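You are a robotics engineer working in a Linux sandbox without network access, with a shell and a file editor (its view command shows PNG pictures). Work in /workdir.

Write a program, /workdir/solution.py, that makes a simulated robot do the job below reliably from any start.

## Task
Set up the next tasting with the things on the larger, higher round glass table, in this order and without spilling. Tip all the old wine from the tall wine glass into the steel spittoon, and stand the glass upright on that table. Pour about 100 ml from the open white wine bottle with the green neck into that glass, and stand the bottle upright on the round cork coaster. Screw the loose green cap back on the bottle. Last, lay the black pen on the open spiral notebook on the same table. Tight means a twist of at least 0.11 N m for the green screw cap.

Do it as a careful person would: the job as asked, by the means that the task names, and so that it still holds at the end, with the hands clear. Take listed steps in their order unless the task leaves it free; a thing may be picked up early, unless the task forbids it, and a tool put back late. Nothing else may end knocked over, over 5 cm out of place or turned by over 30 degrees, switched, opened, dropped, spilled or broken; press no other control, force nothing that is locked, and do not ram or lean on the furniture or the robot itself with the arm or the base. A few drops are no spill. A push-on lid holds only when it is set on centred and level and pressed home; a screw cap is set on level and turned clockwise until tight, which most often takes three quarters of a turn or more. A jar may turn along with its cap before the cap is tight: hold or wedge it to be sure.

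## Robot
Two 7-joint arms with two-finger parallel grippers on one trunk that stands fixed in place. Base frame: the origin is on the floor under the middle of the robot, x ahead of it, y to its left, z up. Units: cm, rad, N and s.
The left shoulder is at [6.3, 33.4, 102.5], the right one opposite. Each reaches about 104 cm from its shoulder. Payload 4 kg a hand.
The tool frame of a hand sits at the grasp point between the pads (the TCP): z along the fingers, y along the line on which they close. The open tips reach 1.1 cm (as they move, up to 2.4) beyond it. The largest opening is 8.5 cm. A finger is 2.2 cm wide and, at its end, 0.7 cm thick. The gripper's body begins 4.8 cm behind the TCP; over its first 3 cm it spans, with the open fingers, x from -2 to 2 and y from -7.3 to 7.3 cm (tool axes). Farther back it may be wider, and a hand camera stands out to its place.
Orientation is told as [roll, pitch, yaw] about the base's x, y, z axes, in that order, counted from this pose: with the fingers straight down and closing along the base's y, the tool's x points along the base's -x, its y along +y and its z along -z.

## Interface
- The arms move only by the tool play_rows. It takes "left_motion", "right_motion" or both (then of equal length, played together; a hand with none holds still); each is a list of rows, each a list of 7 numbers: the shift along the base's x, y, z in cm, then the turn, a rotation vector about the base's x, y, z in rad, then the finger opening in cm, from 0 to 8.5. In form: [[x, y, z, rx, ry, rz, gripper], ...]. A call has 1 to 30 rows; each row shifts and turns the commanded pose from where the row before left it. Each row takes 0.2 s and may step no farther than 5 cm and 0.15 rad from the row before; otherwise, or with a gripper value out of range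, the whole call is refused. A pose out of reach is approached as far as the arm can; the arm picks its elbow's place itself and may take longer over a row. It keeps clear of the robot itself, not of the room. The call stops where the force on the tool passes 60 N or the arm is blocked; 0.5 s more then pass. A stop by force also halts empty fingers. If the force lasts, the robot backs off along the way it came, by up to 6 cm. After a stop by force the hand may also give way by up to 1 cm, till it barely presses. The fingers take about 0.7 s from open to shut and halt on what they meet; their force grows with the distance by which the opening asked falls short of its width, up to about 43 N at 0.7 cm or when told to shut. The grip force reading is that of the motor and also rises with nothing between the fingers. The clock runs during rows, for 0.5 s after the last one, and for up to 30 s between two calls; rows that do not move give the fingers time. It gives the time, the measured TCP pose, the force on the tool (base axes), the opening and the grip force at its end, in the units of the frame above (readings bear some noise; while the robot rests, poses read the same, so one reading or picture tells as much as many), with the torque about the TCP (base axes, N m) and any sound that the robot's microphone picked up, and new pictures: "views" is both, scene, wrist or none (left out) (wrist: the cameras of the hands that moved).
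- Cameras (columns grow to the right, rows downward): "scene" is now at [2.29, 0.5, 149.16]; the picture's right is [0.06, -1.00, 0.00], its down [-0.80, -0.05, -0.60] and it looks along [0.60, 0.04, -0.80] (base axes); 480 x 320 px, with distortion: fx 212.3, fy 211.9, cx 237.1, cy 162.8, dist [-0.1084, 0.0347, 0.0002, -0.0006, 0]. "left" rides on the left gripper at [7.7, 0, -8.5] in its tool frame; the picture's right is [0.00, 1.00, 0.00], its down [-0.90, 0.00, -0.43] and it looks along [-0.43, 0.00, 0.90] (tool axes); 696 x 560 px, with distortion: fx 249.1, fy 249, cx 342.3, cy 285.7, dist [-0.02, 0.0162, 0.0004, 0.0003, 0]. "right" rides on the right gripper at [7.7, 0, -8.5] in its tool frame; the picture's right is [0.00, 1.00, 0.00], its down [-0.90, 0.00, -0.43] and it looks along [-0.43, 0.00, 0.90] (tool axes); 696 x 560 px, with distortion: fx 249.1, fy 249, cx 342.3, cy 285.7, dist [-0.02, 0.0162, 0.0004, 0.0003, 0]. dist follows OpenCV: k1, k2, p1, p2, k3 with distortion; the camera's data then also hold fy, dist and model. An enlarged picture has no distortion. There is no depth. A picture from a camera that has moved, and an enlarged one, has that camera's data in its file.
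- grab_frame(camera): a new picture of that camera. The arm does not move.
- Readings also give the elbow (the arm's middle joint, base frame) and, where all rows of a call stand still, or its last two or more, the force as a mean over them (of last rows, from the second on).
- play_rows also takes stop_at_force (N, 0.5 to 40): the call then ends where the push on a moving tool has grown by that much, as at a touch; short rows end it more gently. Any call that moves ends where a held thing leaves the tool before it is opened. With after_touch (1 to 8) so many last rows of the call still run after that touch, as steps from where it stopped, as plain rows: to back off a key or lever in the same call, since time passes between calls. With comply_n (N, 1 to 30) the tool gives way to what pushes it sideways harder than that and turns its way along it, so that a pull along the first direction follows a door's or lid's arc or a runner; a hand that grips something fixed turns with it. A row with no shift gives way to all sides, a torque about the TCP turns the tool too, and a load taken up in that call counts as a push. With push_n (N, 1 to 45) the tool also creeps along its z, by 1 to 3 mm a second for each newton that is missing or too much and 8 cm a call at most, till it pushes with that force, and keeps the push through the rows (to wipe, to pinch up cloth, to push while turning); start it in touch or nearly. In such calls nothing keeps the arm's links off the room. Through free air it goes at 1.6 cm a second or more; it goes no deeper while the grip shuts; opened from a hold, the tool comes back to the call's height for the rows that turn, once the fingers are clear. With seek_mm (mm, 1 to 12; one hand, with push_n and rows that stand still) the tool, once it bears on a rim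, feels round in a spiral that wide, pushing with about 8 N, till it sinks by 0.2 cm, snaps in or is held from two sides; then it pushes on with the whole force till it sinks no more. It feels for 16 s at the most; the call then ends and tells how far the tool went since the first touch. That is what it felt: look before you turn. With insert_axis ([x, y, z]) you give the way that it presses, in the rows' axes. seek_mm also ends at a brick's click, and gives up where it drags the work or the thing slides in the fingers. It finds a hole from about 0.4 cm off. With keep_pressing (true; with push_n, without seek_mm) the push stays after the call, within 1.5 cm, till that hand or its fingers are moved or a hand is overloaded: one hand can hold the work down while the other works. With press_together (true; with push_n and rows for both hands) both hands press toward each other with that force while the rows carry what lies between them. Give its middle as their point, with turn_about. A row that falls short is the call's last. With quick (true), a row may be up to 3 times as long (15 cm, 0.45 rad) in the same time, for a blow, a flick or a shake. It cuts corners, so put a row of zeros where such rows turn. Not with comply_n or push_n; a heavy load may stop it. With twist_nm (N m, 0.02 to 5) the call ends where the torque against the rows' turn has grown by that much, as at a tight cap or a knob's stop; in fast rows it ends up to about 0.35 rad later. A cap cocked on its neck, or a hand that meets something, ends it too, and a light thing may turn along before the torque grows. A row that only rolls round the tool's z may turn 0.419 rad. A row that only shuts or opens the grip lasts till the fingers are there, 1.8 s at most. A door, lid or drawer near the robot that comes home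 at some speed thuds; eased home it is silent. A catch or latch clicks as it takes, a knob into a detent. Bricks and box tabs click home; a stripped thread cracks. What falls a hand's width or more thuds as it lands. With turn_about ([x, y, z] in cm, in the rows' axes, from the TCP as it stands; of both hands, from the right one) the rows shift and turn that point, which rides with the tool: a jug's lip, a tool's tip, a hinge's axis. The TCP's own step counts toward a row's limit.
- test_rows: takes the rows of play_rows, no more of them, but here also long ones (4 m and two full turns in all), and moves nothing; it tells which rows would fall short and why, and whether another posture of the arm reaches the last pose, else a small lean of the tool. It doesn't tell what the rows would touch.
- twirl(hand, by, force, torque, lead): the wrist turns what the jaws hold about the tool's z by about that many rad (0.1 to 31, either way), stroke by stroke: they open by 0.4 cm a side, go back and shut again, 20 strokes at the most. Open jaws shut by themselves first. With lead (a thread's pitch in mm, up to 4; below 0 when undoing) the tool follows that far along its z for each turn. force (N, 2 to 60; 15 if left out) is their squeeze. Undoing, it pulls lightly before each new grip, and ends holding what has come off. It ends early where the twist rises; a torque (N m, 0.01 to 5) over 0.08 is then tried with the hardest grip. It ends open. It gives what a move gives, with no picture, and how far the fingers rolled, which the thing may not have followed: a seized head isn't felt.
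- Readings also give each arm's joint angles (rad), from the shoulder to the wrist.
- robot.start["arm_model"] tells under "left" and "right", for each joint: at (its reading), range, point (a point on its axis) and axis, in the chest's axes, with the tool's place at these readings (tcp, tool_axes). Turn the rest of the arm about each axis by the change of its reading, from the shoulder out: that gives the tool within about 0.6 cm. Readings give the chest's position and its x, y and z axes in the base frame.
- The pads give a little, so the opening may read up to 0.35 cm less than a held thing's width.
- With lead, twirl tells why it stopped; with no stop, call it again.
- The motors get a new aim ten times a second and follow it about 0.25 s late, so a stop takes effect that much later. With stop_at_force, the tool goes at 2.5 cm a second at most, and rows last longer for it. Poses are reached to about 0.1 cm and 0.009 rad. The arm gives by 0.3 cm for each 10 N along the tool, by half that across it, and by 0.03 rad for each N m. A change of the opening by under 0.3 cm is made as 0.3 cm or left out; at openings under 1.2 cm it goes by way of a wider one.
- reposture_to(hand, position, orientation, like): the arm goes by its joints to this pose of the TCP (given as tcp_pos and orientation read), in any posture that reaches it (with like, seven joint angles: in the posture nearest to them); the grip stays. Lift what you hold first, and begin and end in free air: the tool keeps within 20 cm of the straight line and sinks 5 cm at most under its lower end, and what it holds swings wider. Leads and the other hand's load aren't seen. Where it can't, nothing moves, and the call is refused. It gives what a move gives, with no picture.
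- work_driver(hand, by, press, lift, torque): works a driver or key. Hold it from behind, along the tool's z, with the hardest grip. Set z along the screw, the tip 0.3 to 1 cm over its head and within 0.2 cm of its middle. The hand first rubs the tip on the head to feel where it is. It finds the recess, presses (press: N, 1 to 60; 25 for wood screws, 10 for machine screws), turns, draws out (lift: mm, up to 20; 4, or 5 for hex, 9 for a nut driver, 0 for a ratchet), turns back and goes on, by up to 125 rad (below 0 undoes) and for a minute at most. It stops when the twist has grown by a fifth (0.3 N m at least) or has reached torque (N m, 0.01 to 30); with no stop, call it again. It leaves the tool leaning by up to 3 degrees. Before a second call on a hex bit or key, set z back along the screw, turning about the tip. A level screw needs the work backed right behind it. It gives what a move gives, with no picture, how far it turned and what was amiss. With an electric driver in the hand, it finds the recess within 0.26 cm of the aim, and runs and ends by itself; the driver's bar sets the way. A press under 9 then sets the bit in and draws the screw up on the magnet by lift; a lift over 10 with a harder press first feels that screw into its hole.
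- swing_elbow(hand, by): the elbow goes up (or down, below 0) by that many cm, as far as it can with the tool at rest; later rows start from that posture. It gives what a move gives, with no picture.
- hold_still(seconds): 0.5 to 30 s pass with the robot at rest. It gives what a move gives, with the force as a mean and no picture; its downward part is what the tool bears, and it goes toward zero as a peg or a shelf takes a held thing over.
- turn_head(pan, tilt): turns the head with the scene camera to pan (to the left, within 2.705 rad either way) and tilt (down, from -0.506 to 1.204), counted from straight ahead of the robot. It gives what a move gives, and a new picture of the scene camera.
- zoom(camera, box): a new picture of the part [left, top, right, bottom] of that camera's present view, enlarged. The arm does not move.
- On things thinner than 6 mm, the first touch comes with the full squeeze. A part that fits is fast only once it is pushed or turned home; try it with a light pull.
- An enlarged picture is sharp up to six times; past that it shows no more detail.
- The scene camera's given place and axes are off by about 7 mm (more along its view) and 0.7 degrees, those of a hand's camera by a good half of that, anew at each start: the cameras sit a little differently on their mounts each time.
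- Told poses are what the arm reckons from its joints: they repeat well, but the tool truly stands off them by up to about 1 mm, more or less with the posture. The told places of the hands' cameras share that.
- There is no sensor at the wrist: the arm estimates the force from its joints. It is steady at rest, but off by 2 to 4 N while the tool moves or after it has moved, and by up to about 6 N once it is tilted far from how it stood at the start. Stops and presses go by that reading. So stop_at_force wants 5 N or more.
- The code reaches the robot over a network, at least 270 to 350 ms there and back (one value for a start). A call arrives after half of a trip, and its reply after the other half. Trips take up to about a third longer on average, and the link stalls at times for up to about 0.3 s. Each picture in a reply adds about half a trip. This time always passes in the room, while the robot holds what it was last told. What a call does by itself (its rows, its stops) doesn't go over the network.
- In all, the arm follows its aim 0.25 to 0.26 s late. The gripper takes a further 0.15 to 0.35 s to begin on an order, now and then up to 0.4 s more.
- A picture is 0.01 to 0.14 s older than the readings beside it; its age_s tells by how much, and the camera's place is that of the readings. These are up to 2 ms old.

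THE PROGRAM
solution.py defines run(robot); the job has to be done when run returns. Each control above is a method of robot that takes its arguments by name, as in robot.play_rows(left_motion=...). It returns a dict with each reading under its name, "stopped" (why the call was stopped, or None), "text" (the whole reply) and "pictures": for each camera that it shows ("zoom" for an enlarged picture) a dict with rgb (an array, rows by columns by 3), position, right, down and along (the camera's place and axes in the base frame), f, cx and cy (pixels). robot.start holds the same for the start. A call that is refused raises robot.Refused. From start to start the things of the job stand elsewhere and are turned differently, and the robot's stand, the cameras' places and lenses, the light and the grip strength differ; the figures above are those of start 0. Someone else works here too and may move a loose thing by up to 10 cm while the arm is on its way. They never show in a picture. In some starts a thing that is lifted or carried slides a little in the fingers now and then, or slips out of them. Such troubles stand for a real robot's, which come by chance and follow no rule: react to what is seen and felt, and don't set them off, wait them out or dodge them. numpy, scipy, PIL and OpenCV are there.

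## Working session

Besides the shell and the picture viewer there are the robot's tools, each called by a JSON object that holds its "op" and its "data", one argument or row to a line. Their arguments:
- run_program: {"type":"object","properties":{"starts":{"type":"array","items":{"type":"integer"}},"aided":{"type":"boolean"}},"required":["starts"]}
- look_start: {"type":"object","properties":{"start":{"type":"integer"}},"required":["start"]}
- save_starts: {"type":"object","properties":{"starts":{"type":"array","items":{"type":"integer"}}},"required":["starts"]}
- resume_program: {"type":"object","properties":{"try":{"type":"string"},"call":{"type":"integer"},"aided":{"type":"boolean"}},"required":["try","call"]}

Start 0 reads:
time_s: 0.0
left_tcp_pos: [36.38, 9.66, 118.29]
left_orientation: [0.0, 0.0, 0.0]
left_contact_force: [0.0, 0.0, 0.0]
left_torque: [0.0, 0.0, 0.0]
left_finger_gap: 8.51
left_grasp_force: 0.0
left_joint angles: [0.628, 0.176, -0.031, 1.225, 0.005, 1.742, 2.484]
left_elbow: [12.29, 29.11, 143.9]
right_tcp_pos: [34.31, -15.52, 118.31]
right_orientation: [0.0, 0.0, -0.002]
right_contact_force: [0.0, 0.0, 0.0]
right_torque: [0.0, 0.0, 0.0]
right_finger_gap: 8.51
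right_grasp_force: 0.1
right_joint angles: [0.49, 0.054, -0.065, 1.365, 0.003, 1.723, 2.587]
right_elbow: [8.2, -32.39, 144.49]
chest position: [-0.0, 0.02, 102.47]
chest axes: [[1.0, -0.0002, 0.0], [0.0002, 1.0, 0.0], [0.0, 0.0, 1.0]]
head pan, tilt: [0.063, 0.923]
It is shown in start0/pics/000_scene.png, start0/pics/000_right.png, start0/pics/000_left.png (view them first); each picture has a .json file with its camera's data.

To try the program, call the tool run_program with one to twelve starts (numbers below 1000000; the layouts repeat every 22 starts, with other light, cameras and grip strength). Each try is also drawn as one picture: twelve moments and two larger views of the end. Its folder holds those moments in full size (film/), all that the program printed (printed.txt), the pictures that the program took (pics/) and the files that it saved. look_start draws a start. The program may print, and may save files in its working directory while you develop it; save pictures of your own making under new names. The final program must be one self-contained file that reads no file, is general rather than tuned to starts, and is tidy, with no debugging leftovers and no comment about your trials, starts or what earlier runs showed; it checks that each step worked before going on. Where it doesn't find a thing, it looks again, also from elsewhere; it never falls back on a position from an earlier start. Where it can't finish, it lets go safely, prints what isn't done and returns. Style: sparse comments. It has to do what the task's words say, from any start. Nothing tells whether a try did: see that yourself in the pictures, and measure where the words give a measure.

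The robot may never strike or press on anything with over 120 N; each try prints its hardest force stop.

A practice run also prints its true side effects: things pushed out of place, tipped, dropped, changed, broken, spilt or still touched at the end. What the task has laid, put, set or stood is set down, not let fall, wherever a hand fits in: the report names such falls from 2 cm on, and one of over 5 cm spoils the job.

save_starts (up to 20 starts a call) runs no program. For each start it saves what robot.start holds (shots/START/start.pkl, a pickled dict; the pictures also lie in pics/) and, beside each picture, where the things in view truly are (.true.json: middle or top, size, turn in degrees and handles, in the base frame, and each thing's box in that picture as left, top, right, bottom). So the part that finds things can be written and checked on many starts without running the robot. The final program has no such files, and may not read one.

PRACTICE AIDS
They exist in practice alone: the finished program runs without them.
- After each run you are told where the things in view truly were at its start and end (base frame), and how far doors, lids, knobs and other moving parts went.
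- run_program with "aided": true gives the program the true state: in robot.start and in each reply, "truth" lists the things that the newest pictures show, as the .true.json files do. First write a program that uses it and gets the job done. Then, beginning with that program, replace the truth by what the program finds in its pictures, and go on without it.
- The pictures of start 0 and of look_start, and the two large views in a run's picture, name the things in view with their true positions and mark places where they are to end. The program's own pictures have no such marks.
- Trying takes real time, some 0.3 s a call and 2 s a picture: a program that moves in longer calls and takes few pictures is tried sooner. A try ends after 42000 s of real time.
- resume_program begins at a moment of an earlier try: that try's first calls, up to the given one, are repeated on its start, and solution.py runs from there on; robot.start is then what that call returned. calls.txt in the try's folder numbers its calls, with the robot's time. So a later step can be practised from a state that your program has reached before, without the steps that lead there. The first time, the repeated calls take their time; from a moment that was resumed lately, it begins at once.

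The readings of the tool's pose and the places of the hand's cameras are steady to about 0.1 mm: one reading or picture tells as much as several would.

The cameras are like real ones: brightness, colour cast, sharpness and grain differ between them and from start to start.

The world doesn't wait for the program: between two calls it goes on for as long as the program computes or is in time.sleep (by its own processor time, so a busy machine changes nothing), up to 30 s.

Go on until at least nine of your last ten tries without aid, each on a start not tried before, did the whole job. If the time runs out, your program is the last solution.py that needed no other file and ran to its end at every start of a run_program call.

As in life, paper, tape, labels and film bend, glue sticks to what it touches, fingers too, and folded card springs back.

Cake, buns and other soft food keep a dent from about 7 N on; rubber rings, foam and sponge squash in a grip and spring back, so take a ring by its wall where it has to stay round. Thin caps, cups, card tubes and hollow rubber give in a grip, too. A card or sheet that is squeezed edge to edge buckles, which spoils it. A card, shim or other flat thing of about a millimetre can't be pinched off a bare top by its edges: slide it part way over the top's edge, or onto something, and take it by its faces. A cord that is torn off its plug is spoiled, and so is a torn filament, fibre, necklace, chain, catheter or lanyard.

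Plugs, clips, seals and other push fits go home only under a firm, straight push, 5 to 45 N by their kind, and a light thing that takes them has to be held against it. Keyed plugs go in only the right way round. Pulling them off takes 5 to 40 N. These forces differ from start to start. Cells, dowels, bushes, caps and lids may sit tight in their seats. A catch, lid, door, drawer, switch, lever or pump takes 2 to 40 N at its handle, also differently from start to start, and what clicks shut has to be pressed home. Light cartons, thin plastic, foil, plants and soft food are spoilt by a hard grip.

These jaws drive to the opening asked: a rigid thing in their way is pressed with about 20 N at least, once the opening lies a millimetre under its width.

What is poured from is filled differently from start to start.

```bash
cd /workdir; ls -laR . | head -50; cat start0/pics/*.json; nproc; free -g; python3 -c "import cv2, scipy, numpy, sys; print(cv2.__version__, scipy.__version__, numpy.__version__, sys.version)"
```

```text
.:
total 16
drwxr-xr-x  4 agent agent 4096 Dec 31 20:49 .
drwxr-xr-x 22 root  root  4096 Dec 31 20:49 ..
drwxr-xr-x  2 agent agent 4096 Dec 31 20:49 pics
drwxr-xr-x  3 agent agent 4096 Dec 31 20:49 start0

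./pics:
total 8
drwxr-xr-x 2 agent agent 4096 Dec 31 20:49 .
drwxr-xr-x 4 agent agent 4096 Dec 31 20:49 ..

./start0:
total 12
drwxr-xr-x 3 agent agent 4096 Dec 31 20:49 .
drwxr-xr-x 4 agent agent 4096 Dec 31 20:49 ..
drwxr-xr-x 2 agent agent 4096 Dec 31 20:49 pics

./start0/pics:
total 1200
drwxr-xr-x 2 agent agent   4096 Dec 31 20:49 .
drwxr-xr-x 3 agent agent   4096 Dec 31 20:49 ..
-rw-r--r-- 1 agent agent    265 Jan  1  1970 000_left.json
-rw-r--r-- 1 agent agent 441884 Jan  1  1970 000_left.png
-rw-r--r-- 1 agent agent    265 Jan  1  1970 000_right.json
-rw-r--r-- 1 agent agent 529963 Jan  1  1970 000_right.png
-rw-r--r-- 1 agent agent    270 Jan  1  1970 000_scene.json
-rw-r--r-- 1 agent agent 232004 Jan  1  1970 000_scene.png
{"position": [28.85, 9.7, 126.76], "right": [0.001, 1.0, -0.0], "down": [0.9025, -0.0009, 0.4308], "along": [0.4308, -0.0005, -0.9025], "f": 249.1, "cx": 342.3, "cy": 285.7, "fy": 249.0, "dist": [-0.02, 0.0162, 0.0004, 0.0003, 0], "model": "radial", "age_s": 0.101}{"position": [26.68, -15.47, 126.82], "right": [0.0026, 1.0, -0.0], "down": [0.9029, -0.0023, 0.43], "along": [0.43, -0.0012, -0.9029], "f": 249.1, "cx": 342.3, "cy": 285.7, "fy": 249.0, "dist": [-0.02, 0.0162, 0.0004, 0.0003, 0], "model": "radial", "age_s": 0.098}{"position": [2.29, 0.5, 149.16], "right": [0.0633, -0.998, 0.0], "down": [-0.7964, -0.0505, -0.6027], "along": [0.6014, 0.0381, -0.798], "f": 212.3, "cx": 237.1, "cy": 162.8, "fy": 211.9, "dist": [-0.1084, 0.0347, 0.0002, -0.0006, 0], "model": "radial", "age_s": 0.105}2
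               total        used        free      shared  buff/cache   available
Mem:               3           0           3           0           0           3
Swap:              0           0           0
4.12.0 1.16.1 2.3.5 3.13.15 (main, Aug  5 2026, 12:25:43) [GCC 15.3.0]
```

View /workdir/start0/pics/000_scene.png

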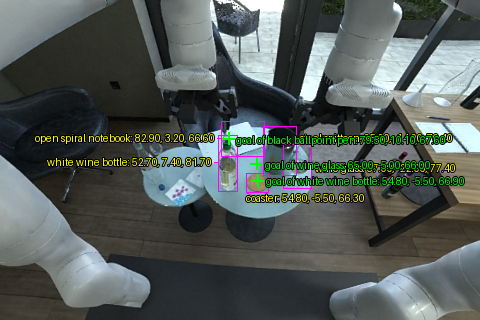

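View /workdir/start0/pics/000_right.png

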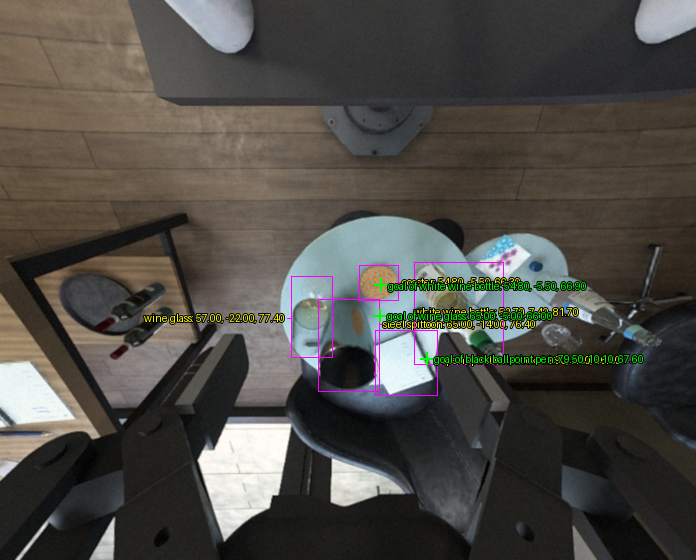

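View /workdir/start0/pics/000_left.png

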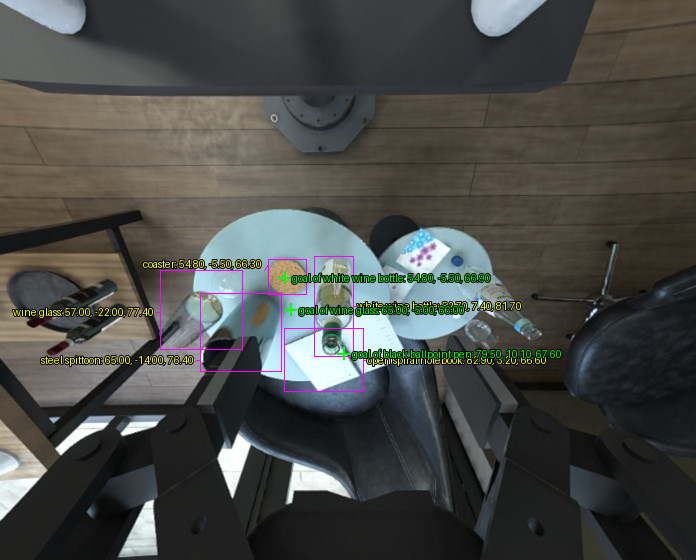

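{"op": "save_starts", "data": {
  "starts": [0,1,2,3,4,5,6,7,8,9,10,11]
}}

```text
shots/0: start.pkl, pics/000_scene.true.json, pics/000_right.true.json, pics/000_left.true.json
shots/1: start.pkl, pics/000_scene.true.json, pics/000_right.true.json, pics/000_left.true.json
shots/2: start.pkl, pics/000_scene.true.json, pics/000_right.true.json, pics/000_left.true.json
shots/3: start.pkl, pics/000_scene.true.json, pics/000_right.true.json, pics/000_left.true.json
shots/4: start.pkl, pics/000_scene.true.json, pics/000_right.true.json, pics/000_left.true.json
shots/5: start.pkl, pics/000_scene.true.json, pics/000_right.true.json, pics/000_left.true.json
shots/6: start.pkl, pics/000_scene.true.json, pics/000_right.true.json, pics/000_left.true.json
shots/7: start.pkl, pics/000_scene.true.json, pics/000_right.true.json, pics/000_left.true.json
shots/8: start.pkl, pics/000_scene.true.json, pics/000_right.true.json, pics/000_left.true.json
shots/9: start.pkl, pics/000_scene.true.json, pics/000_right.true.json, pics/000_left.true.json
shots/10: start.pkl, pics/000_scene.true.json, pics/000_right.true.json, pics/000_left.true.json
shots/11: start.pkl, pics/000_scene.true.json, pics/000_right.true.json, pics/000_left.true.json
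```

```bash
cd /workdir; ls -R shots/0; cat shots/0/pics/000_scene.true.json; echo; cat shots/0/pics/000_right.true.json; echo; python3 -c "
import pickle
s=pickle.load(open('shots/0/start.pkl','rb'))
for k,v in s.items():
    if k=='pictures':
        for c,p in v.items(): print(c,{kk:(vv if kk!='rgb' else vv.shape) for kk,vv in p.items()})
    else: print(k, repr(v))
"
```

```text
shots/0:
pics
start.pkl

shots/0/pics:
000_left.json
000_left.png
000_left.true.json
000_right.json
000_right.png
000_right.true.json
000_scene.json
000_scene.png
000_scene.true.json
{"time_s": 0.0, "things": [{"name": "wine glass", "centre": [57.0, -22.0, 77.4], "size": [8.6, 8.4, 22.9], "yaw": -90.0, "tilt": 0, "foot_top_z": [66.0, 88.9], "box": [283, 144, 311, 188]}, {"name": "steel spittoon", "centre": [65.0, -14.0, 76.4], "size": [12.7, 12.7, 20.8], "yaw": -90.0, "tilt": 0, "foot_top_z": [66.0, 86.8], "box": [263, 126, 296, 175]}, {"name": "high glass table", "top": [65.0, -5.0, 66.0], "size": [38.3, 38.3], "yaw": -90.0}, {"name": "white wine bottle", "centre": [52.7, 7.4, 81.7], "size": [7.2, 7.2, 31.4], "yaw": 166.0, "tilt": 0, "foot_top_z": [66.0, 97.4], "box": [218, 135, 237, 191]}, {"name": "coaster", "centre": [54.8, -5.5, 66.3], "size": [10.0, 10.0, 0.6], "yaw": -167.0, "tilt": 0, "foot_top_z": [66.0, 66.6], "box": [246, 173, 268, 192]}, {"name": "open spiral notebook", "centre": [82.9, 3.2, 66.6], "size": [16.2, 21.2, 1.3], "yaw": -63.0, "tilt": 0, "foot_top_z": [66.0, 67.3], "box": [221, 121, 264, 156]}]}
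{"time_s": 0.0, "things": [{"name": "wine glass", "centre": [57.0, -22.0, 77.4], "size": [8.6, 8.4, 22.9], "yaw": -90.0, "tilt": 0, "foot_top_z": [66.0, 88.9], "box": [291, 276, 332, 357]}, {"name": "steel spittoon", "centre": [65.0, -14.0, 76.4], "size": [12.7, 12.7, 20.8], "yaw": -90.0, "tilt": 0, "foot_top_z": [66.0, 86.8], "box": [318, 299, 379, 391]}, {"name": "high glass table", "top": [65.0, -5.0, 66.0], "size": [38.3, 38.3], "yaw": -90.0}, {"name": "white wine bottle", "centre": [52.7, 7.4, 81.7], "size": [7.2, 7.2, 31.4], "yaw": 166.0, "tilt": 0, "foot_top_z": [66.0, 97.4], "box": [414, 262, 503, 364]}, {"name": "coaster", "centre": [54.8, -5.5, 66.3], "size": [10.0, 10.0, 0.6], "yaw": -167.0, "tilt": 0, "foot_top_z": [66.0, 66.6], "box": [359, 265, 398, 300]}, {"name": "open spiral notebook", "centre": [82.9, 3.2, 66.6], "size": [16.2, 21.2, 1.3], "yaw": -63.0, "tilt": 0, "foot_top_z": [66.0, 67.3], "box": [375, 330, 437, 395]}]}
stopped None
text 'time_s: 0.0\nleft_tcp_pos: [36.38, 9.66, 118.29]\nleft_orientation: [0.0, 0.0, 0.0]\nleft_contact_force: [0.0, 0.0, 0.0]\nleft_torque: [0.0, 0.0, 0.0]\nleft_finger_gap: 8.51\nleft_grasp_force: 0.0\nleft_joint angles: [0.628, 0.176, -0.031, 1.225, 0.005, 1.742, 2.484]\nleft_elbow: [12.29, 29.11, 143.9]\nright_tcp_pos: [34.31, -15.52, 118.31]\nright_orientation: [0.0, 0.0, -0.002]\nright_contact_force: [0.0, 0.0, 0.0]\nright_torque: [0.0, 0.0, 0.0]\nright_finger_gap: 8.51\nright_grasp_force: 0.1\nright_joint angles: [0.49, 0.054, -0.065, 1.365, 0.003, 1.723, 2.587]\nright_elbow: [8.2, -32.39, 144.49]\nchest position: [-0.0, 0.02, 102.47]\nchest axes: [[1.0, -0.0002, 0.0], [0.0002, 1.0, 0.0], [0.0, 0.0, 1.0]]\nhead pan, tilt: [0.063, 0.923]'
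time_s 0.0
left_tcp_pos [36.38, 9.66, 118.29]
left_orientation [0.0, 0.0, 0.0]
left_contact_force [0.0, 0.0, 0.0]
left_torque [0.0, 0.0, 0.0]
left_finger_gap 8.51
left_grasp_force 0.0
left_joint angles [0.628, 0.176, -0.031, 1.225, 0.005, 1.742, 2.484]
left_elbow [12.29, 29.11, 143.9]
right_tcp_pos [34.31, -15.52, 118.31]
right_orientation [0.0, 0.0, -0.002]
right_contact_force [0.0, 0.0, 0.0]
right_torque [0.0, 0.0, 0.0]
right_finger_gap 8.51
right_grasp_force 0.1
right_joint angles [0.49, 0.054, -0.065, 1.365, 0.003, 1.723, 2.587]
right_elbow [8.2, -32.39, 144.49]
chest position [-0.0, 0.02, 102.47]
chest axes [[1.0, -0.0002, 0.0], [0.0002, 1.0, 0.0], [0.0, 0.0, 1.0]]
head pan, tilt [0.063, 0.923]
scene {'position': array([  2.29,   0.5 , 149.16]), 'right': array([ 0.0633, -0.998 ,  0.    ]), 'down': array([-0.7964, -0.0505, -0.6027]), 'along': array([ 0.6014,  0.0381, -0.798 ]), 'f': 212.3, 'cx': 237.1, 'cy': 162.8, 'fy': 211.9, 'dist': array([-0.1084,  0.0347,  0.0002, -0.0006,  0.    ]), 'model': 'radial', 'age_s': 0.105, 'rgb': (320, 480, 3)}
right {'position': array([ 26.68, -15.47, 126.82]), 'right': array([ 0.0026,  1.    , -0.    ]), 'down': array([ 0.9029, -0.0023,  0.43  ]), 'along': array([ 0.43  , -0.0012, -0.9029]), 'f': 249.1, 'cx': 342.3, 'cy': 285.7, 'fy': 249.0, 'dist': array([-0.02  ,  0.0162,  0.0004,  0.0003,  0.    ]), 'model': 'radial', 'age_s': 0.098, 'rgb': (560, 696, 3)}
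left {'position': array([ 28.85,   9.7 , 126.76]), 'right': array([ 0.001,  1.   , -0.   ]), 'down': array([ 9.025e-01, -9.000e-04,  4.308e-01]), 'along': array([ 4.308e-01, -5.000e-04, -9.025e-01]), 'f': 249.1, 'cx': 342.3, 'cy': 285.7, 'fy': 249.0, 'dist': array([-0.02  ,  0.0162,  0.0004,  0.0003,  0.    ]), 'model': 'radial', 'age_s': 0.101, 'rgb': (560, 696, 3)}
arm_model {'left': {'at': [0.62779, 0.17558, -0.03107, 1.22452, 0.00576, 1.74114, 2.48378], 'range': [[-3.05433, 3.05433], [-2.19911, 2.19911], [-3.05433, 3.05433], [0.03491, 2.53073], [-3.05433, 3.05433], [-2.04204, 2.04204], [-3.05433, 3.05433]], 'point': [[6.0, 33.0, -12.84], [6.32, 33.43, 0.0], [9.67, 31.79, 20.71], [12.25, 29.13, 41.43], [28.12, 16.07, 44.97], [36.37, 9.68, 46.77], [36.37, 9.66, 30.03]], 'axis': [[0.0, 0.0, -1.0], [0.5874, 0.8093, 0.0], [0.1414, -0.1027, 0.9846], [0.6119, 0.7909, -0.0054], [0.78, -0.6023, 0.1698], [0.6111, 0.7915, 0.0003], [0.0004, 0.0001, -1.0]], 'slides': [False, False, False, False, False, False, False], 'tcp': [36.37, 9.66, 15.82], 'tool_axes': [[-1.0, -0.0003, -0.0004], [-0.0003, 1.0, 0.0001], [0.0004, 0.0001, -1.0]]}, 'right': {'at': [0.49044, 0.05463, -0.0637, 1.36485, 0.00332, 1.72281, 2.58658], 'range': [[-3.05433, 3.05433], [-2.19911, 2.19911], [-3.05433, 3.05433], [0.03491, 2.53073], [-3.05433, 3.05433], [-2.04204, 2.04204], [-3.05433, 3.05433]], 'point': [[6.0, -33.0, -12.84], [6.25, -33.47, 0.0], [7.57, -33.5, 21.01], [8.24, -32.41, 42.02], [25.43, -21.04, 45.16], [34.33, -15.52, 46.76], [34.31, -15.5, 30.02]], 'axis': [[0.0, 0.0, 1.0], [-0.4711, 0.8821, 0.0], [-0.0481, -0.0257, -0.9985], [-0.5262, 0.8503, 0.0035], [-0.8409, -0.5198, -0.151], [-0.5258, 0.8506, 0.0003], [0.0005, 0.0, 1.0]], 'slides': [False, False, False, False, False, False, False], 'tcp':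 [34.31, -15.5, 15.81], 'tool_axes': [[-1.0, 0.0014, 0.0005], [0.0014, 1.0, 0.0], [-0.0005, 0.0, -1.0]]}}
```

```bash
cd /workdir; python3 -c "
import json,glob,pickle
for s in range(12):
    th={}
    for c in ['scene','left','right']:
        for t in json.load(open(f'shots/{s}/pics/000_{c}.true.json'))['things']:
            th.setdefault(t['name'],t).setdefault('cams',[]).append(c[0])
    st=pickle.load(open(f'shots/{s}/start.pkl','rb'))
    print('---',s, st['left_tcp_pos'], st['right_tcp_pos'], st['chest position'], st['head pan, tilt'])
    for n,t in sorted(th.items()):
        print('  ',n,{k:v for k,v in t.items() if k not in('name','box')})
"
```

```text
--- 0 [36.38, 9.66, 118.29] [34.31, -15.52, 118.31] [-0.0, 0.02, 102.47] [0.063, 0.923]
   coaster {'centre': [54.8, -5.5, 66.3], 'size': [10.0, 10.0, 0.6], 'yaw': -167.0, 'tilt': 0, 'foot_top_z': [66.0, 66.6], 'cams': ['s', 'l', 'r']}
   high glass table {'top': [65.0, -5.0, 66.0], 'size': [38.3, 38.3], 'yaw': -90.0, 'cams': ['s', 'l', 'r']}
   open spiral notebook {'centre': [82.9, 3.2, 66.6], 'size': [16.2, 21.2, 1.3], 'yaw': -63.0, 'tilt': 0, 'foot_top_z': [66.0, 67.3], 'cams': ['s', 'l', 'r']}
   steel spittoon {'centre': [65.0, -14.0, 76.4], 'size': [12.7, 12.7, 20.8], 'yaw': -90.0, 'tilt': 0, 'foot_top_z': [66.0, 86.8], 'cams': ['s', 'l', 'r']}
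   white wine bottle {'centre': [52.7, 7.4, 81.7], 'size': [7.2, 7.2, 31.4], 'yaw': 166.0, 'tilt': 0, 'foot_top_z': [66.0, 97.4], 'cams': ['s', 'l', 'r']}
   wine glass {'centre': [57.0, -22.0, 77.4], 'size': [8.6, 8.4, 22.9], 'yaw': -90.0, 'tilt': 0, 'foot_top_z': [66.0, 88.9], 'cams': ['s', 'l', 'r']}
--- 1 [34.47, 15.09, 118.33] [34.61, -14.6, 118.26] [0.0, -0.02, 102.47] [-0.11, 0.84]
   coaster {'centre': [55.5, 1.8, 66.3], 'size': [10.0, 10.0, 0.6], 'yaw': 159.0, 'tilt': 0, 'foot_top_z': [66.0, 66.6], 'cams': ['s', 'l', 'r']}
   high glass table {'top': [60.0, 0.0, 66.0], 'size': [38.3, 38.3], 'yaw': -90.0, 'cams': ['s', 'l', 'r']}
   open spiral notebook {'centre': [79.4, 8.5, 66.7], 'size': [16.2, 21.2, 1.3], 'yaw': -126.0, 'tilt': 0, 'foot_top_z': [66.0, 67.4], 'cams': ['s', 'l', 'r']}
   steel spittoon {'centre': [60.0, -9.0, 77.0], 'size': [12.7, 12.7, 20.8], 'yaw': -89.0, 'tilt': 9, 'foot_top_z': [65.6, 88.4], 'cams': ['s', 'l', 'r']}
   white wine bottle {'centre': [41.0, 13.0, 81.7], 'size': [7.2, 7.2, 31.4], 'yaw': 97.0, 'tilt': 0, 'foot_top_z': [66.0, 97.4], 'cams': ['s', 'l', 'r']}
   wine glass {'centre': [51.4, -17.2, 77.4], 'size': [8.6, 8.4, 22.9], 'yaw': -83.0, 'tilt': 0, 'foot_top_z': [66.0, 88.9], 'cams': ['s', 'l', 'r']}
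--- 2 [32.69, 18.57, 122.63] [35.41, -12.71, 118.32] [0.01, 0.0, 102.48] [0.152, 0.754]
   black ballpoint pen {'centre': [69.0, 2.1, 66.6], 'size': [1.2, 14.0, 1.4], 'yaw': 85.0, 'tilt': 23, 'foot_top_z': [65.8, 67.5], 'cams': ['s', 'l', 'r']}
   coaster {'centre': [53.2, 1.9, 66.3], 'size': [10.0, 10.0, 0.6], 'yaw': -176.0, 'tilt': 0, 'foot_top_z': [66.0, 66.6], 'cams': ['s', 'l', 'r']}
   high glass table {'top': [65.0, 5.0, 66.0], 'size': [38.3, 38.3], 'yaw': -90.0, 'cams': ['s', 'l', 'r']}
   open spiral notebook {'centre': [82.5, 14.9, 66.6], 'size': [16.2, 21.2, 1.3], 'yaw': 110.0, 'tilt': 0, 'foot_top_z': [66.0, 67.3], 'cams': ['s', 'l', 'r']}
   steel spittoon {'centre': [65.0, -4.0, 76.4], 'size': [12.7, 12.7, 20.8], 'yaw': -90.0, 'tilt': 0, 'foot_top_z': [66.0, 86.8], 'cams': ['s', 'l', 'r']}
   white wine bottle {'centre': [54.9, 18.0, 81.7], 'size': [7.2, 7.2, 31.4], 'yaw': -104.0, 'tilt': 0, 'foot_top_z': [66.0, 97.4], 'cams': ['s', 'l', 'r']}
   wine glass {'centre': [57.0, -12.0, 77.4], 'size': [8.6, 8.4, 22.9], 'yaw': -90.0, 'tilt': 0, 'foot_top_z': [66.0, 88.9], 'cams': ['s', 'l', 'r']}
--- 3 [33.46, 17.21, 121.55] [36.17, -10.06, 118.29] [-0.02, 0.01, 102.5] [0.014, 0.737]
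   black ballpoint pen {'centre': [62.4, -0.8, 66.6], 'size': [1.2, 14.0, 1.4], 'yaw': 91.0, 'tilt': 67, 'foot_top_z': [65.8, 67.4], 'cams': ['s', 'l', 'r']}
   coaster {'centre': [46.0, 5.0, 66.3], 'size': [10.0, 10.0, 0.6], 'yaw': -90.0, 'tilt': 0, 'foot_top_z': [66.0, 66.6], 'cams': ['s', 'l', 'r']}
   high glass table {'top': [65.0, 5.0, 66.0], 'size': [38.3, 38.3], 'yaw': -90.0, 'cams': ['s', 'l', 'r']}
   open spiral notebook {'centre': [78.5, 18.0, 66.6], 'size': [16.2, 21.2, 1.3], 'yaw': 172.0, 'tilt': 0, 'foot_top_z': [66.0, 67.3], 'cams': ['s', 'l', 'r']}
   steel spittoon {'centre': [64.8, -4.3, 77.1], 'size': [12.7, 12.7, 20.8], 'yaw': -89.0, 'tilt': 9, 'foot_top_z': [65.8, 88.4], 'cams': ['s', 'l', 'r']}
   white wine bottle {'centre': [57.0, 12.4, 81.7], 'size': [7.2, 7.2, 31.4], 'yaw': 5.0, 'tilt': 0, 'foot_top_z': [66.0, 97.4], 'cams': ['s', 'l', 'r']}
   wine glass {'centre': [48.5, -6.9, 77.4], 'size': [8.6, 8.4, 22.9], 'yaw': 74.0, 'tilt': 0, 'foot_top_z': [66.0, 88.9], 'cams': ['s', 'l', 'r']}
--- 4 [39.7, 23.25, 118.28] [37.21, -5.04, 118.3] [0.01, -0.0, 102.47] [0.351, 0.995]
   black ballpoint pen {'centre': [59.0, -9.6, 66.6], 'size': [1.2, 14.0, 1.4], 'yaw': -44.0, 'tilt': 23, 'foot_top_z': [65.8, 67.5], 'cams': ['s', 'l', 'r']}
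   coaster {'centre': [45.0, 10.3, 66.3], 'size': [10.0, 10.0, 0.6], 'yaw': -127.0, 'tilt': 0, 'foot_top_z': [66.0, 66.6], 'cams': ['s', 'l', 'r']}
   high glass table {'top': [60.0, 10.0, 66.0], 'size': [38.3, 38.3], 'yaw': -90.0, 'cams': ['s', 'l', 'r']}
   open spiral notebook {'centre': [79.4, 17.0, 66.6], 'size': [16.2, 21.2, 1.3], 'yaw': 95.0, 'tilt': 0, 'foot_top_z': [66.0, 67.3], 'cams': ['s', 'l', 'r']}
   steel spittoon {'centre': [60.0, 1.0, 76.4], 'size': [12.7, 12.7, 20.8], 'yaw': -90.0, 'tilt': 0, 'foot_top_z': [66.0, 86.8], 'cams': ['s', 'l', 'r']}
   white wine bottle {'centre': [50.0, 24.8, 81.7], 'size': [7.2, 7.2, 31.4], 'yaw': -156.0, 'tilt': 0, 'foot_top_z': [66.0, 97.4], 'cams': ['s', 'l', 'r']}
   wine glass {'centre': [45.8, -4.8, 77.4], 'size': [8.6, 8.4, 22.9], 'yaw': 157.0, 'tilt': 0, 'foot_top_z': [66.0, 88.9], 'cams': ['s', 'l', 'r']}
--- 5 [35.85, 11.44, 118.3] [34.04, -16.04, 122.42] [0.01, 0.01, 102.49] [-0.216, 1.007]
   black ballpoint pen {'centre': [64.3, -17.0, 66.6], 'size': [1.2, 14.0, 1.4], 'yaw': 0.0, 'tilt': 23, 'foot_top_z': [65.8, 67.5], 'cams': ['s', 'l', 'r']}
   coaster {'centre': [36.0, 0.0, 66.3], 'size': [10.0, 10.0, 0.6], 'yaw': -90.0, 'tilt': 0, 'foot_top_z': [66.0, 66.6], 'cams': ['s', 'l', 'r']}
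   high glass table {'top': [55.0, 0.0, 66.0], 'size': [38.3, 38.3], 'yaw': -90.0, 'cams': ['s', 'l', 'r']}
   open spiral notebook {'centre': [73.6, 10.2, 66.6], 'size': [16.2, 21.2, 1.3], 'yaw': 117.0, 'tilt': 0, 'foot_top_z': [66.0, 67.3], 'cams': ['s', 'l', 'r']}
   steel spittoon {'centre': [55.0, -9.0, 76.4], 'size': [12.7, 12.7, 20.8], 'yaw': -90.0, 'tilt': 0, 'foot_top_z': [66.0, 86.8], 'cams': ['s', 'l', 'r']}
   white wine bottle {'centre': [42.0, 15.0, 81.7], 'size': [7.2, 7.2, 31.4], 'yaw': -90.0, 'tilt': 0, 'foot_top_z': [66.0, 97.4], 'cams': ['s', 'l', 'r']}
   wine glass {'centre': [47.0, -17.0, 77.4], 'size': [8.6, 8.4, 22.9], 'yaw': -90.0, 'tilt': 0, 'foot_top_z': [66.0, 88.9], 'cams': ['s', 'l', 'r']}
--- 6 [34.51, 14.91, 121.62] [34.72, -14.51, 118.31] [0.0, -0.01, 102.47] [-0.246, 0.768]
   black ballpoint pen {'centre': [73.5, -22.3, 66.5], 'size': [1.2, 14.0, 1.4], 'yaw': 131.0, 'tilt': 113, 'foot_top_z': [65.7, 67.3], 'cams': ['s', 'l', 'r']}
   coaster {'centre': [51.8, -4.6, 66.3], 'size': [10.0, 10.0, 0.6], 'yaw': -167.0, 'tilt': 0, 'foot_top_z': [66.0, 66.6], 'cams': ['s', 'l', 'r']}
   high glass table {'top': [65.0, -5.0, 66.0], 'size': [38.3, 38.3], 'yaw': -90.0, 'cams': ['s', 'l', 'r']}
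   open spiral notebook {'centre': [83.6, 5.2, 66.6], 'size': [16.2, 21.2, 1.3], 'yaw': 117.0, 'tilt': 0, 'foot_top_z': [66.0, 67.3], 'cams': ['s', 'l', 'r']}
   steel spittoon {'centre': [65.0, -14.0, 76.4], 'size': [12.7, 12.7, 20.8], 'yaw': -90.0, 'tilt': 0, 'foot_top_z': [66.0, 86.8], 'cams': ['s', 'l', 'r']}
   white wine bottle {'centre': [52.6, 8.4, 81.7], 'size': [7.2, 7.2, 31.4], 'yaw': 125.0, 'tilt': 0, 'foot_top_z': [66.0, 97.4], 'cams': ['s', 'l', 'r']}
   wine glass {'centre': [50.7, -18.4, 77.4], 'size': [8.6, 8.4, 22.9], 'yaw': 144.0, 'tilt': 0, 'foot_top_z': [66.0, 88.9], 'cams': ['s', 'l', 'r']}
--- 7 [32.43, 19.2, 121.6] [36.78, -7.95, 118.31] [0.0, -0.0, 102.48] [0.408, 1.014]
   black ballpoint pen {'centre': [58.6, -9.3, 66.6], 'size': [1.2, 14.0, 1.4], 'yaw': -9.0, 'tilt': 22, 'foot_top_z': [65.8, 67.5], 'cams': ['s', 'l', 'r']}
   coaster {'centre': [41.0, 5.0, 66.3], 'size': [10.0, 10.0, 0.6], 'yaw': -90.0, 'tilt': 0, 'foot_top_z': [66.0, 66.6], 'cams': ['s', 'l', 'r']}
   high glass table {'top': [60.0, 5.0, 66.0], 'size': [38.3, 38.3], 'yaw': -90.0, 'cams': ['s', 'l', 'r']}
   open spiral notebook {'centre': [75.7, 9.5, 66.6], 'size': [16.2, 21.2, 1.3], 'yaw': 116.0, 'tilt': 0, 'foot_top_z': [66.0, 67.3], 'cams': ['s', 'l', 'r']}
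   steel spittoon {'centre': [60.1, -1.6, 77.1], 'size': [12.7, 12.7, 20.8], 'yaw': -89.0, 'tilt': 11, 'foot_top_z': [65.5, 88.7], 'cams': ['s', 'l', 'r']}
   white wine bottle {'centre': [45.9, 17.3, 81.7], 'size': [7.2, 7.2, 31.4], 'yaw': -122.0, 'tilt': 0, 'foot_top_z': [66.0, 97.4], 'cams': ['s', 'l', 'r']}
   wine glass {'centre': [43.0, -7.9, 77.4], 'size': [8.6, 8.4, 22.9], 'yaw': 141.0, 'tilt': 0, 'foot_top_z': [66.0, 88.9], 'cams': ['s', 'l', 'r']}
--- 8 [33.87, 16.34, 118.34] [34.4, -15.22, 118.32] [0.01, -0.0, 102.48] [-0.237, 1.016]
   black ballpoint pen {'centre': [57.5, -19.5, 66.6], 'size': [1.2, 14.0, 1.4], 'yaw': -119.0, 'tilt': 23, 'foot_top_z': [65.8, 67.5], 'cams': ['s', 'l', 'r']}
   coaster {'centre': [39.3, 1.7, 66.3], 'size': [10.0, 10.0, 0.6], 'yaw': 159.0, 'tilt': 0, 'foot_top_z': [66.0, 66.6], 'cams': ['s', 'l', 'r']}
   high glass table {'top': [50.0, 0.0, 66.0], 'size': [38.3, 38.3], 'yaw': -90.0, 'cams': ['s', 'l', 'r']}
   open spiral notebook {'centre': [68.3, 7.9, 66.6], 'size': [16.2, 21.2, 1.3], 'yaw': -153.0, 'tilt': 0, 'foot_top_z': [66.0, 67.3], 'cams': ['s', 'l', 'r']}
   steel spittoon {'centre': [50.0, -9.0, 76.4], 'size': [12.7, 12.7, 20.8], 'yaw': -90.0, 'tilt': 0, 'foot_top_z': [66.0, 86.8], 'cams': ['s', 'l', 'r']}
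   white wine bottle {'centre': [40.1, 14.0, 81.7], 'size': [7.2, 7.2, 31.4], 'yaw': 108.0, 'tilt': 0, 'foot_top_z': [66.0, 97.4], 'cams': ['s', 'l', 'r']}
   wine glass {'centre': [36.6, -12.6, 77.4], 'size': [8.6, 8.4, 22.9], 'yaw': -60.0, 'tilt': 0, 'foot_top_z': [66.0, 88.9], 'cams': ['s', 'l', 'r']}
--- 9 [32.91, 18.19, 118.26] [35.51, -12.26, 118.34] [0.0, -0.01, 102.47] [0.007, 0.871]
   black ballpoint pen {'centre': [62.5, -10.1, 66.6], 'size': [1.2, 14.0, 1.4], 'yaw': -20.0, 'tilt': 23, 'foot_top_z': [65.8, 67.5], 'cams': ['s', 'l', 'r']}
   coaster {'centre': [31.0, 7.0, 66.3], 'size': [10.0, 10.0, 0.6], 'yaw': -10.0, 'tilt': 0, 'foot_top_z': [66.0, 66.6], 'cams': ['s', 'l', 'r']}
   high glass table {'top': [50.0, 5.0, 66.0], 'size': [38.3, 38.3], 'yaw': -90.0, 'cams': ['s', 'l', 'r']}
   open spiral notebook {'centre': [68.6, 15.2, 66.6], 'size': [16.2, 21.2, 1.3], 'yaw': 117.0, 'tilt': 0, 'foot_top_z': [66.0, 67.3], 'cams': ['s', 'l', 'r']}
   steel spittoon {'centre': [50.0, -4.0, 76.4], 'size': [12.7, 12.7, 20.8], 'yaw': -90.0, 'tilt': 0, 'foot_top_z': [66.0, 86.8], 'cams': ['s', 'l', 'r']}
   white wine bottle {'centre': [39.0, 24.5, 81.7], 'size': [7.2, 7.2, 31.4], 'yaw': 118.0, 'tilt': 0, 'foot_top_z': [66.0, 97.4], 'cams': ['s', 'l', 'r']}
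   wine glass {'centre': [42.0, -12.0, 77.4], 'size': [8.6, 8.4, 22.9], 'yaw': -90.0, 'tilt': 0, 'foot_top_z': [66.0, 88.9], 'cams': ['s', 'l', 'r']}
--- 10 [33.26, 17.6, 118.29] [33.09, -17.94, 118.28] [0.0, -0.01, 102.49] [0.215, 1.054]
   black ballpoint pen {'centre': [68.4, -14.7, 66.6], 'size': [1.2, 14.0, 1.4], 'yaw': -5.0, 'tilt': 23, 'foot_top_z': [65.8, 67.5], 'cams': ['s', 'l', 'r']}
   coaster {'centre': [30.8, -2.3, 66.3], 'size': [10.0, 10.0, 0.6], 'yaw': -164.0, 'tilt': 0, 'foot_top_z': [66.0, 66.6], 'cams': ['s', 'l', 'r']}
   high glass table {'top': [50.0, 0.0, 66.0], 'size': [38.3, 38.3], 'yaw': -90.0, 'cams': ['s', 'l', 'r']}
   open spiral notebook {'centre': [68.4, 10.6, 66.6], 'size': [16.2, 21.2, 1.3], 'yaw': 56.0, 'tilt': 0, 'foot_top_z': [66.0, 67.3], 'cams': ['s', 'l', 'r']}
   steel spittoon {'centre': [48.9, -10.7, 76.4], 'size': [12.7, 12.7, 20.8], 'yaw': -90.0, 'tilt': 0, 'foot_top_z': [66.0, 86.8], 'cams': ['s', 'l', 'r']}
   white wine bottle {'centre': [33.0, 11.5, 81.7], 'size': [7.2, 7.2, 31.4], 'yaw': -131.0, 'tilt': 0, 'foot_top_z': [66.0, 97.4], 'cams': ['s', 'l', 'r']}
   wine glass {'centre': [38.2, -14.1, 77.4], 'size': [8.6, 8.4, 22.9], 'yaw': 90.0, 'tilt': 0, 'foot_top_z': [66.0, 88.9], 'cams': ['s', 'l', 'r']}
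--- 11 [36.79, 7.73, 120.65] [31.08, -21.19, 121.51] [0.0, 0.02, 102.49] [-0.227, 0.836]
   black ballpoint pen {'centre': [61.0, -30.0, 66.6], 'size': [1.2, 14.0, 1.4], 'yaw': 167.0, 'tilt': 23, 'foot_top_z': [65.8, 67.5], 'cams': ['s', 'l', 'r']}
   coaster {'centre': [42.8, -10.4, 66.3], 'size': [10.0, 10.0, 0.6], 'yaw': -61.0, 'tilt': 0, 'foot_top_z': [66.0, 66.6], 'cams': ['s', 'l', 'r']}
   high glass table {'top': [55.0, -10.0, 66.0], 'size': [38.3, 38.3], 'yaw': -90.0, 'cams': ['s', 'l', 'r']}
   open spiral notebook {'centre': [72.2, -2.2, 66.7], 'size': [16.2, 21.2, 1.3], 'yaw': -127.0, 'tilt': 0, 'foot_top_z': [66.0, 67.3], 'cams': ['s', 'l', 'r']}
   steel spittoon {'centre': [55.0, -19.0, 76.4], 'size': [12.7, 12.7, 20.8], 'yaw': -90.0, 'tilt': 0, 'foot_top_z': [66.0, 86.8], 'cams': ['s', 'l', 'r']}
   white wine bottle {'centre': [39.4, 4.0, 81.7], 'size': [7.2, 7.2, 31.4], 'yaw': 59.0, 'tilt': 0, 'foot_top_z': [66.0, 97.4], 'cams': ['s', 'l', 'r']}
   wine glass {'centre': [41.6, -27.0, 77.4], 'size': [8.6, 8.4, 22.9], 'yaw': 116.0, 'tilt': 0, 'foot_top_z': [66.0, 88.9], 'cams': ['s', 'l', 'r']}
```

{"op": "look_start", "data": {
  "start": 1
}}

```text
time_s: 0.0
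left_tcp_pos: [34.47, 15.09, 118.33]
left_orientation: [0.0, 0.0, 0.0]
left_contact_force: [0.0, 0.0, 0.0]
left_torque: [0.0, 0.0, 0.0]
left_finger_gap: 8.53
left_grasp_force: 0.1
left_joint angles: [0.459, 0.065, -0.108, 1.354, 0.007, 1.723, 2.576]
left_elbow: [8.61, 32.31, 144.47]
right_tcp_pos: [34.61, -14.6, 118.26]
right_orientation: [0.002, 0.002, 0.002]
right_contact_force: [0.0, 0.0, 0.0]
right_torque: [0.0, 0.0, 0.0]
right_finger_gap: 8.53
right_grasp_force: 0.1
right_joint angles: [0.569, 0.07, 0.003, 1.347, -0.002, 1.724, 2.578]
right_elbow: [8.79, -31.89, 144.51]
chest position: [0.0, -0.02, 102.47]
chest axes: [[1.0, -0.0002, 0.0], [0.0002, 1.0, 0.0], [0.0, 0.0, 1.0]]
head pan, tilt: [-0.11, 0.84]
pictures: runs/002_start1/pics/000_scene.png, runs/002_start1/pics/000_right.png, runs/002_start1/pics/000_left.png
```

```bash
cd /workdir; mkdir -p dev/v; python3 -c "
import cv2, numpy as np, json
ims=[]
for s in range(12):
    im=cv2.imread(f'shots/{s}/pics/000_right.png')
    th=json.load(open(f'shots/{s}/pics/000_right.true.json'))['things']
    b=np.array([t['box'] for t in th if 'box' in t])
    cx=(b[:,0].min()+b[:,2].max())//2; cy=(b[:,1].min()+b[:,3].max())//2
    c=im[max(0,cy-120):cy+120,max(0,cx-150):cx+150]
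    c=cv2.resize(c,(750,600),interpolation=cv2.INTER_CUBIC)
    cv2.putText(c,str(s),(10,30),0,1,(0,0,255),2)
    ims.append(c)
for k in range(3):
    cv2.imwrite(f'dev/v/m{k}.png',np.vstack([np.hstack(ims[4*k:4*k+2]),np.hstack(ims[4*k+2:4*k+4])]))
"
```

```text
(no output)
```

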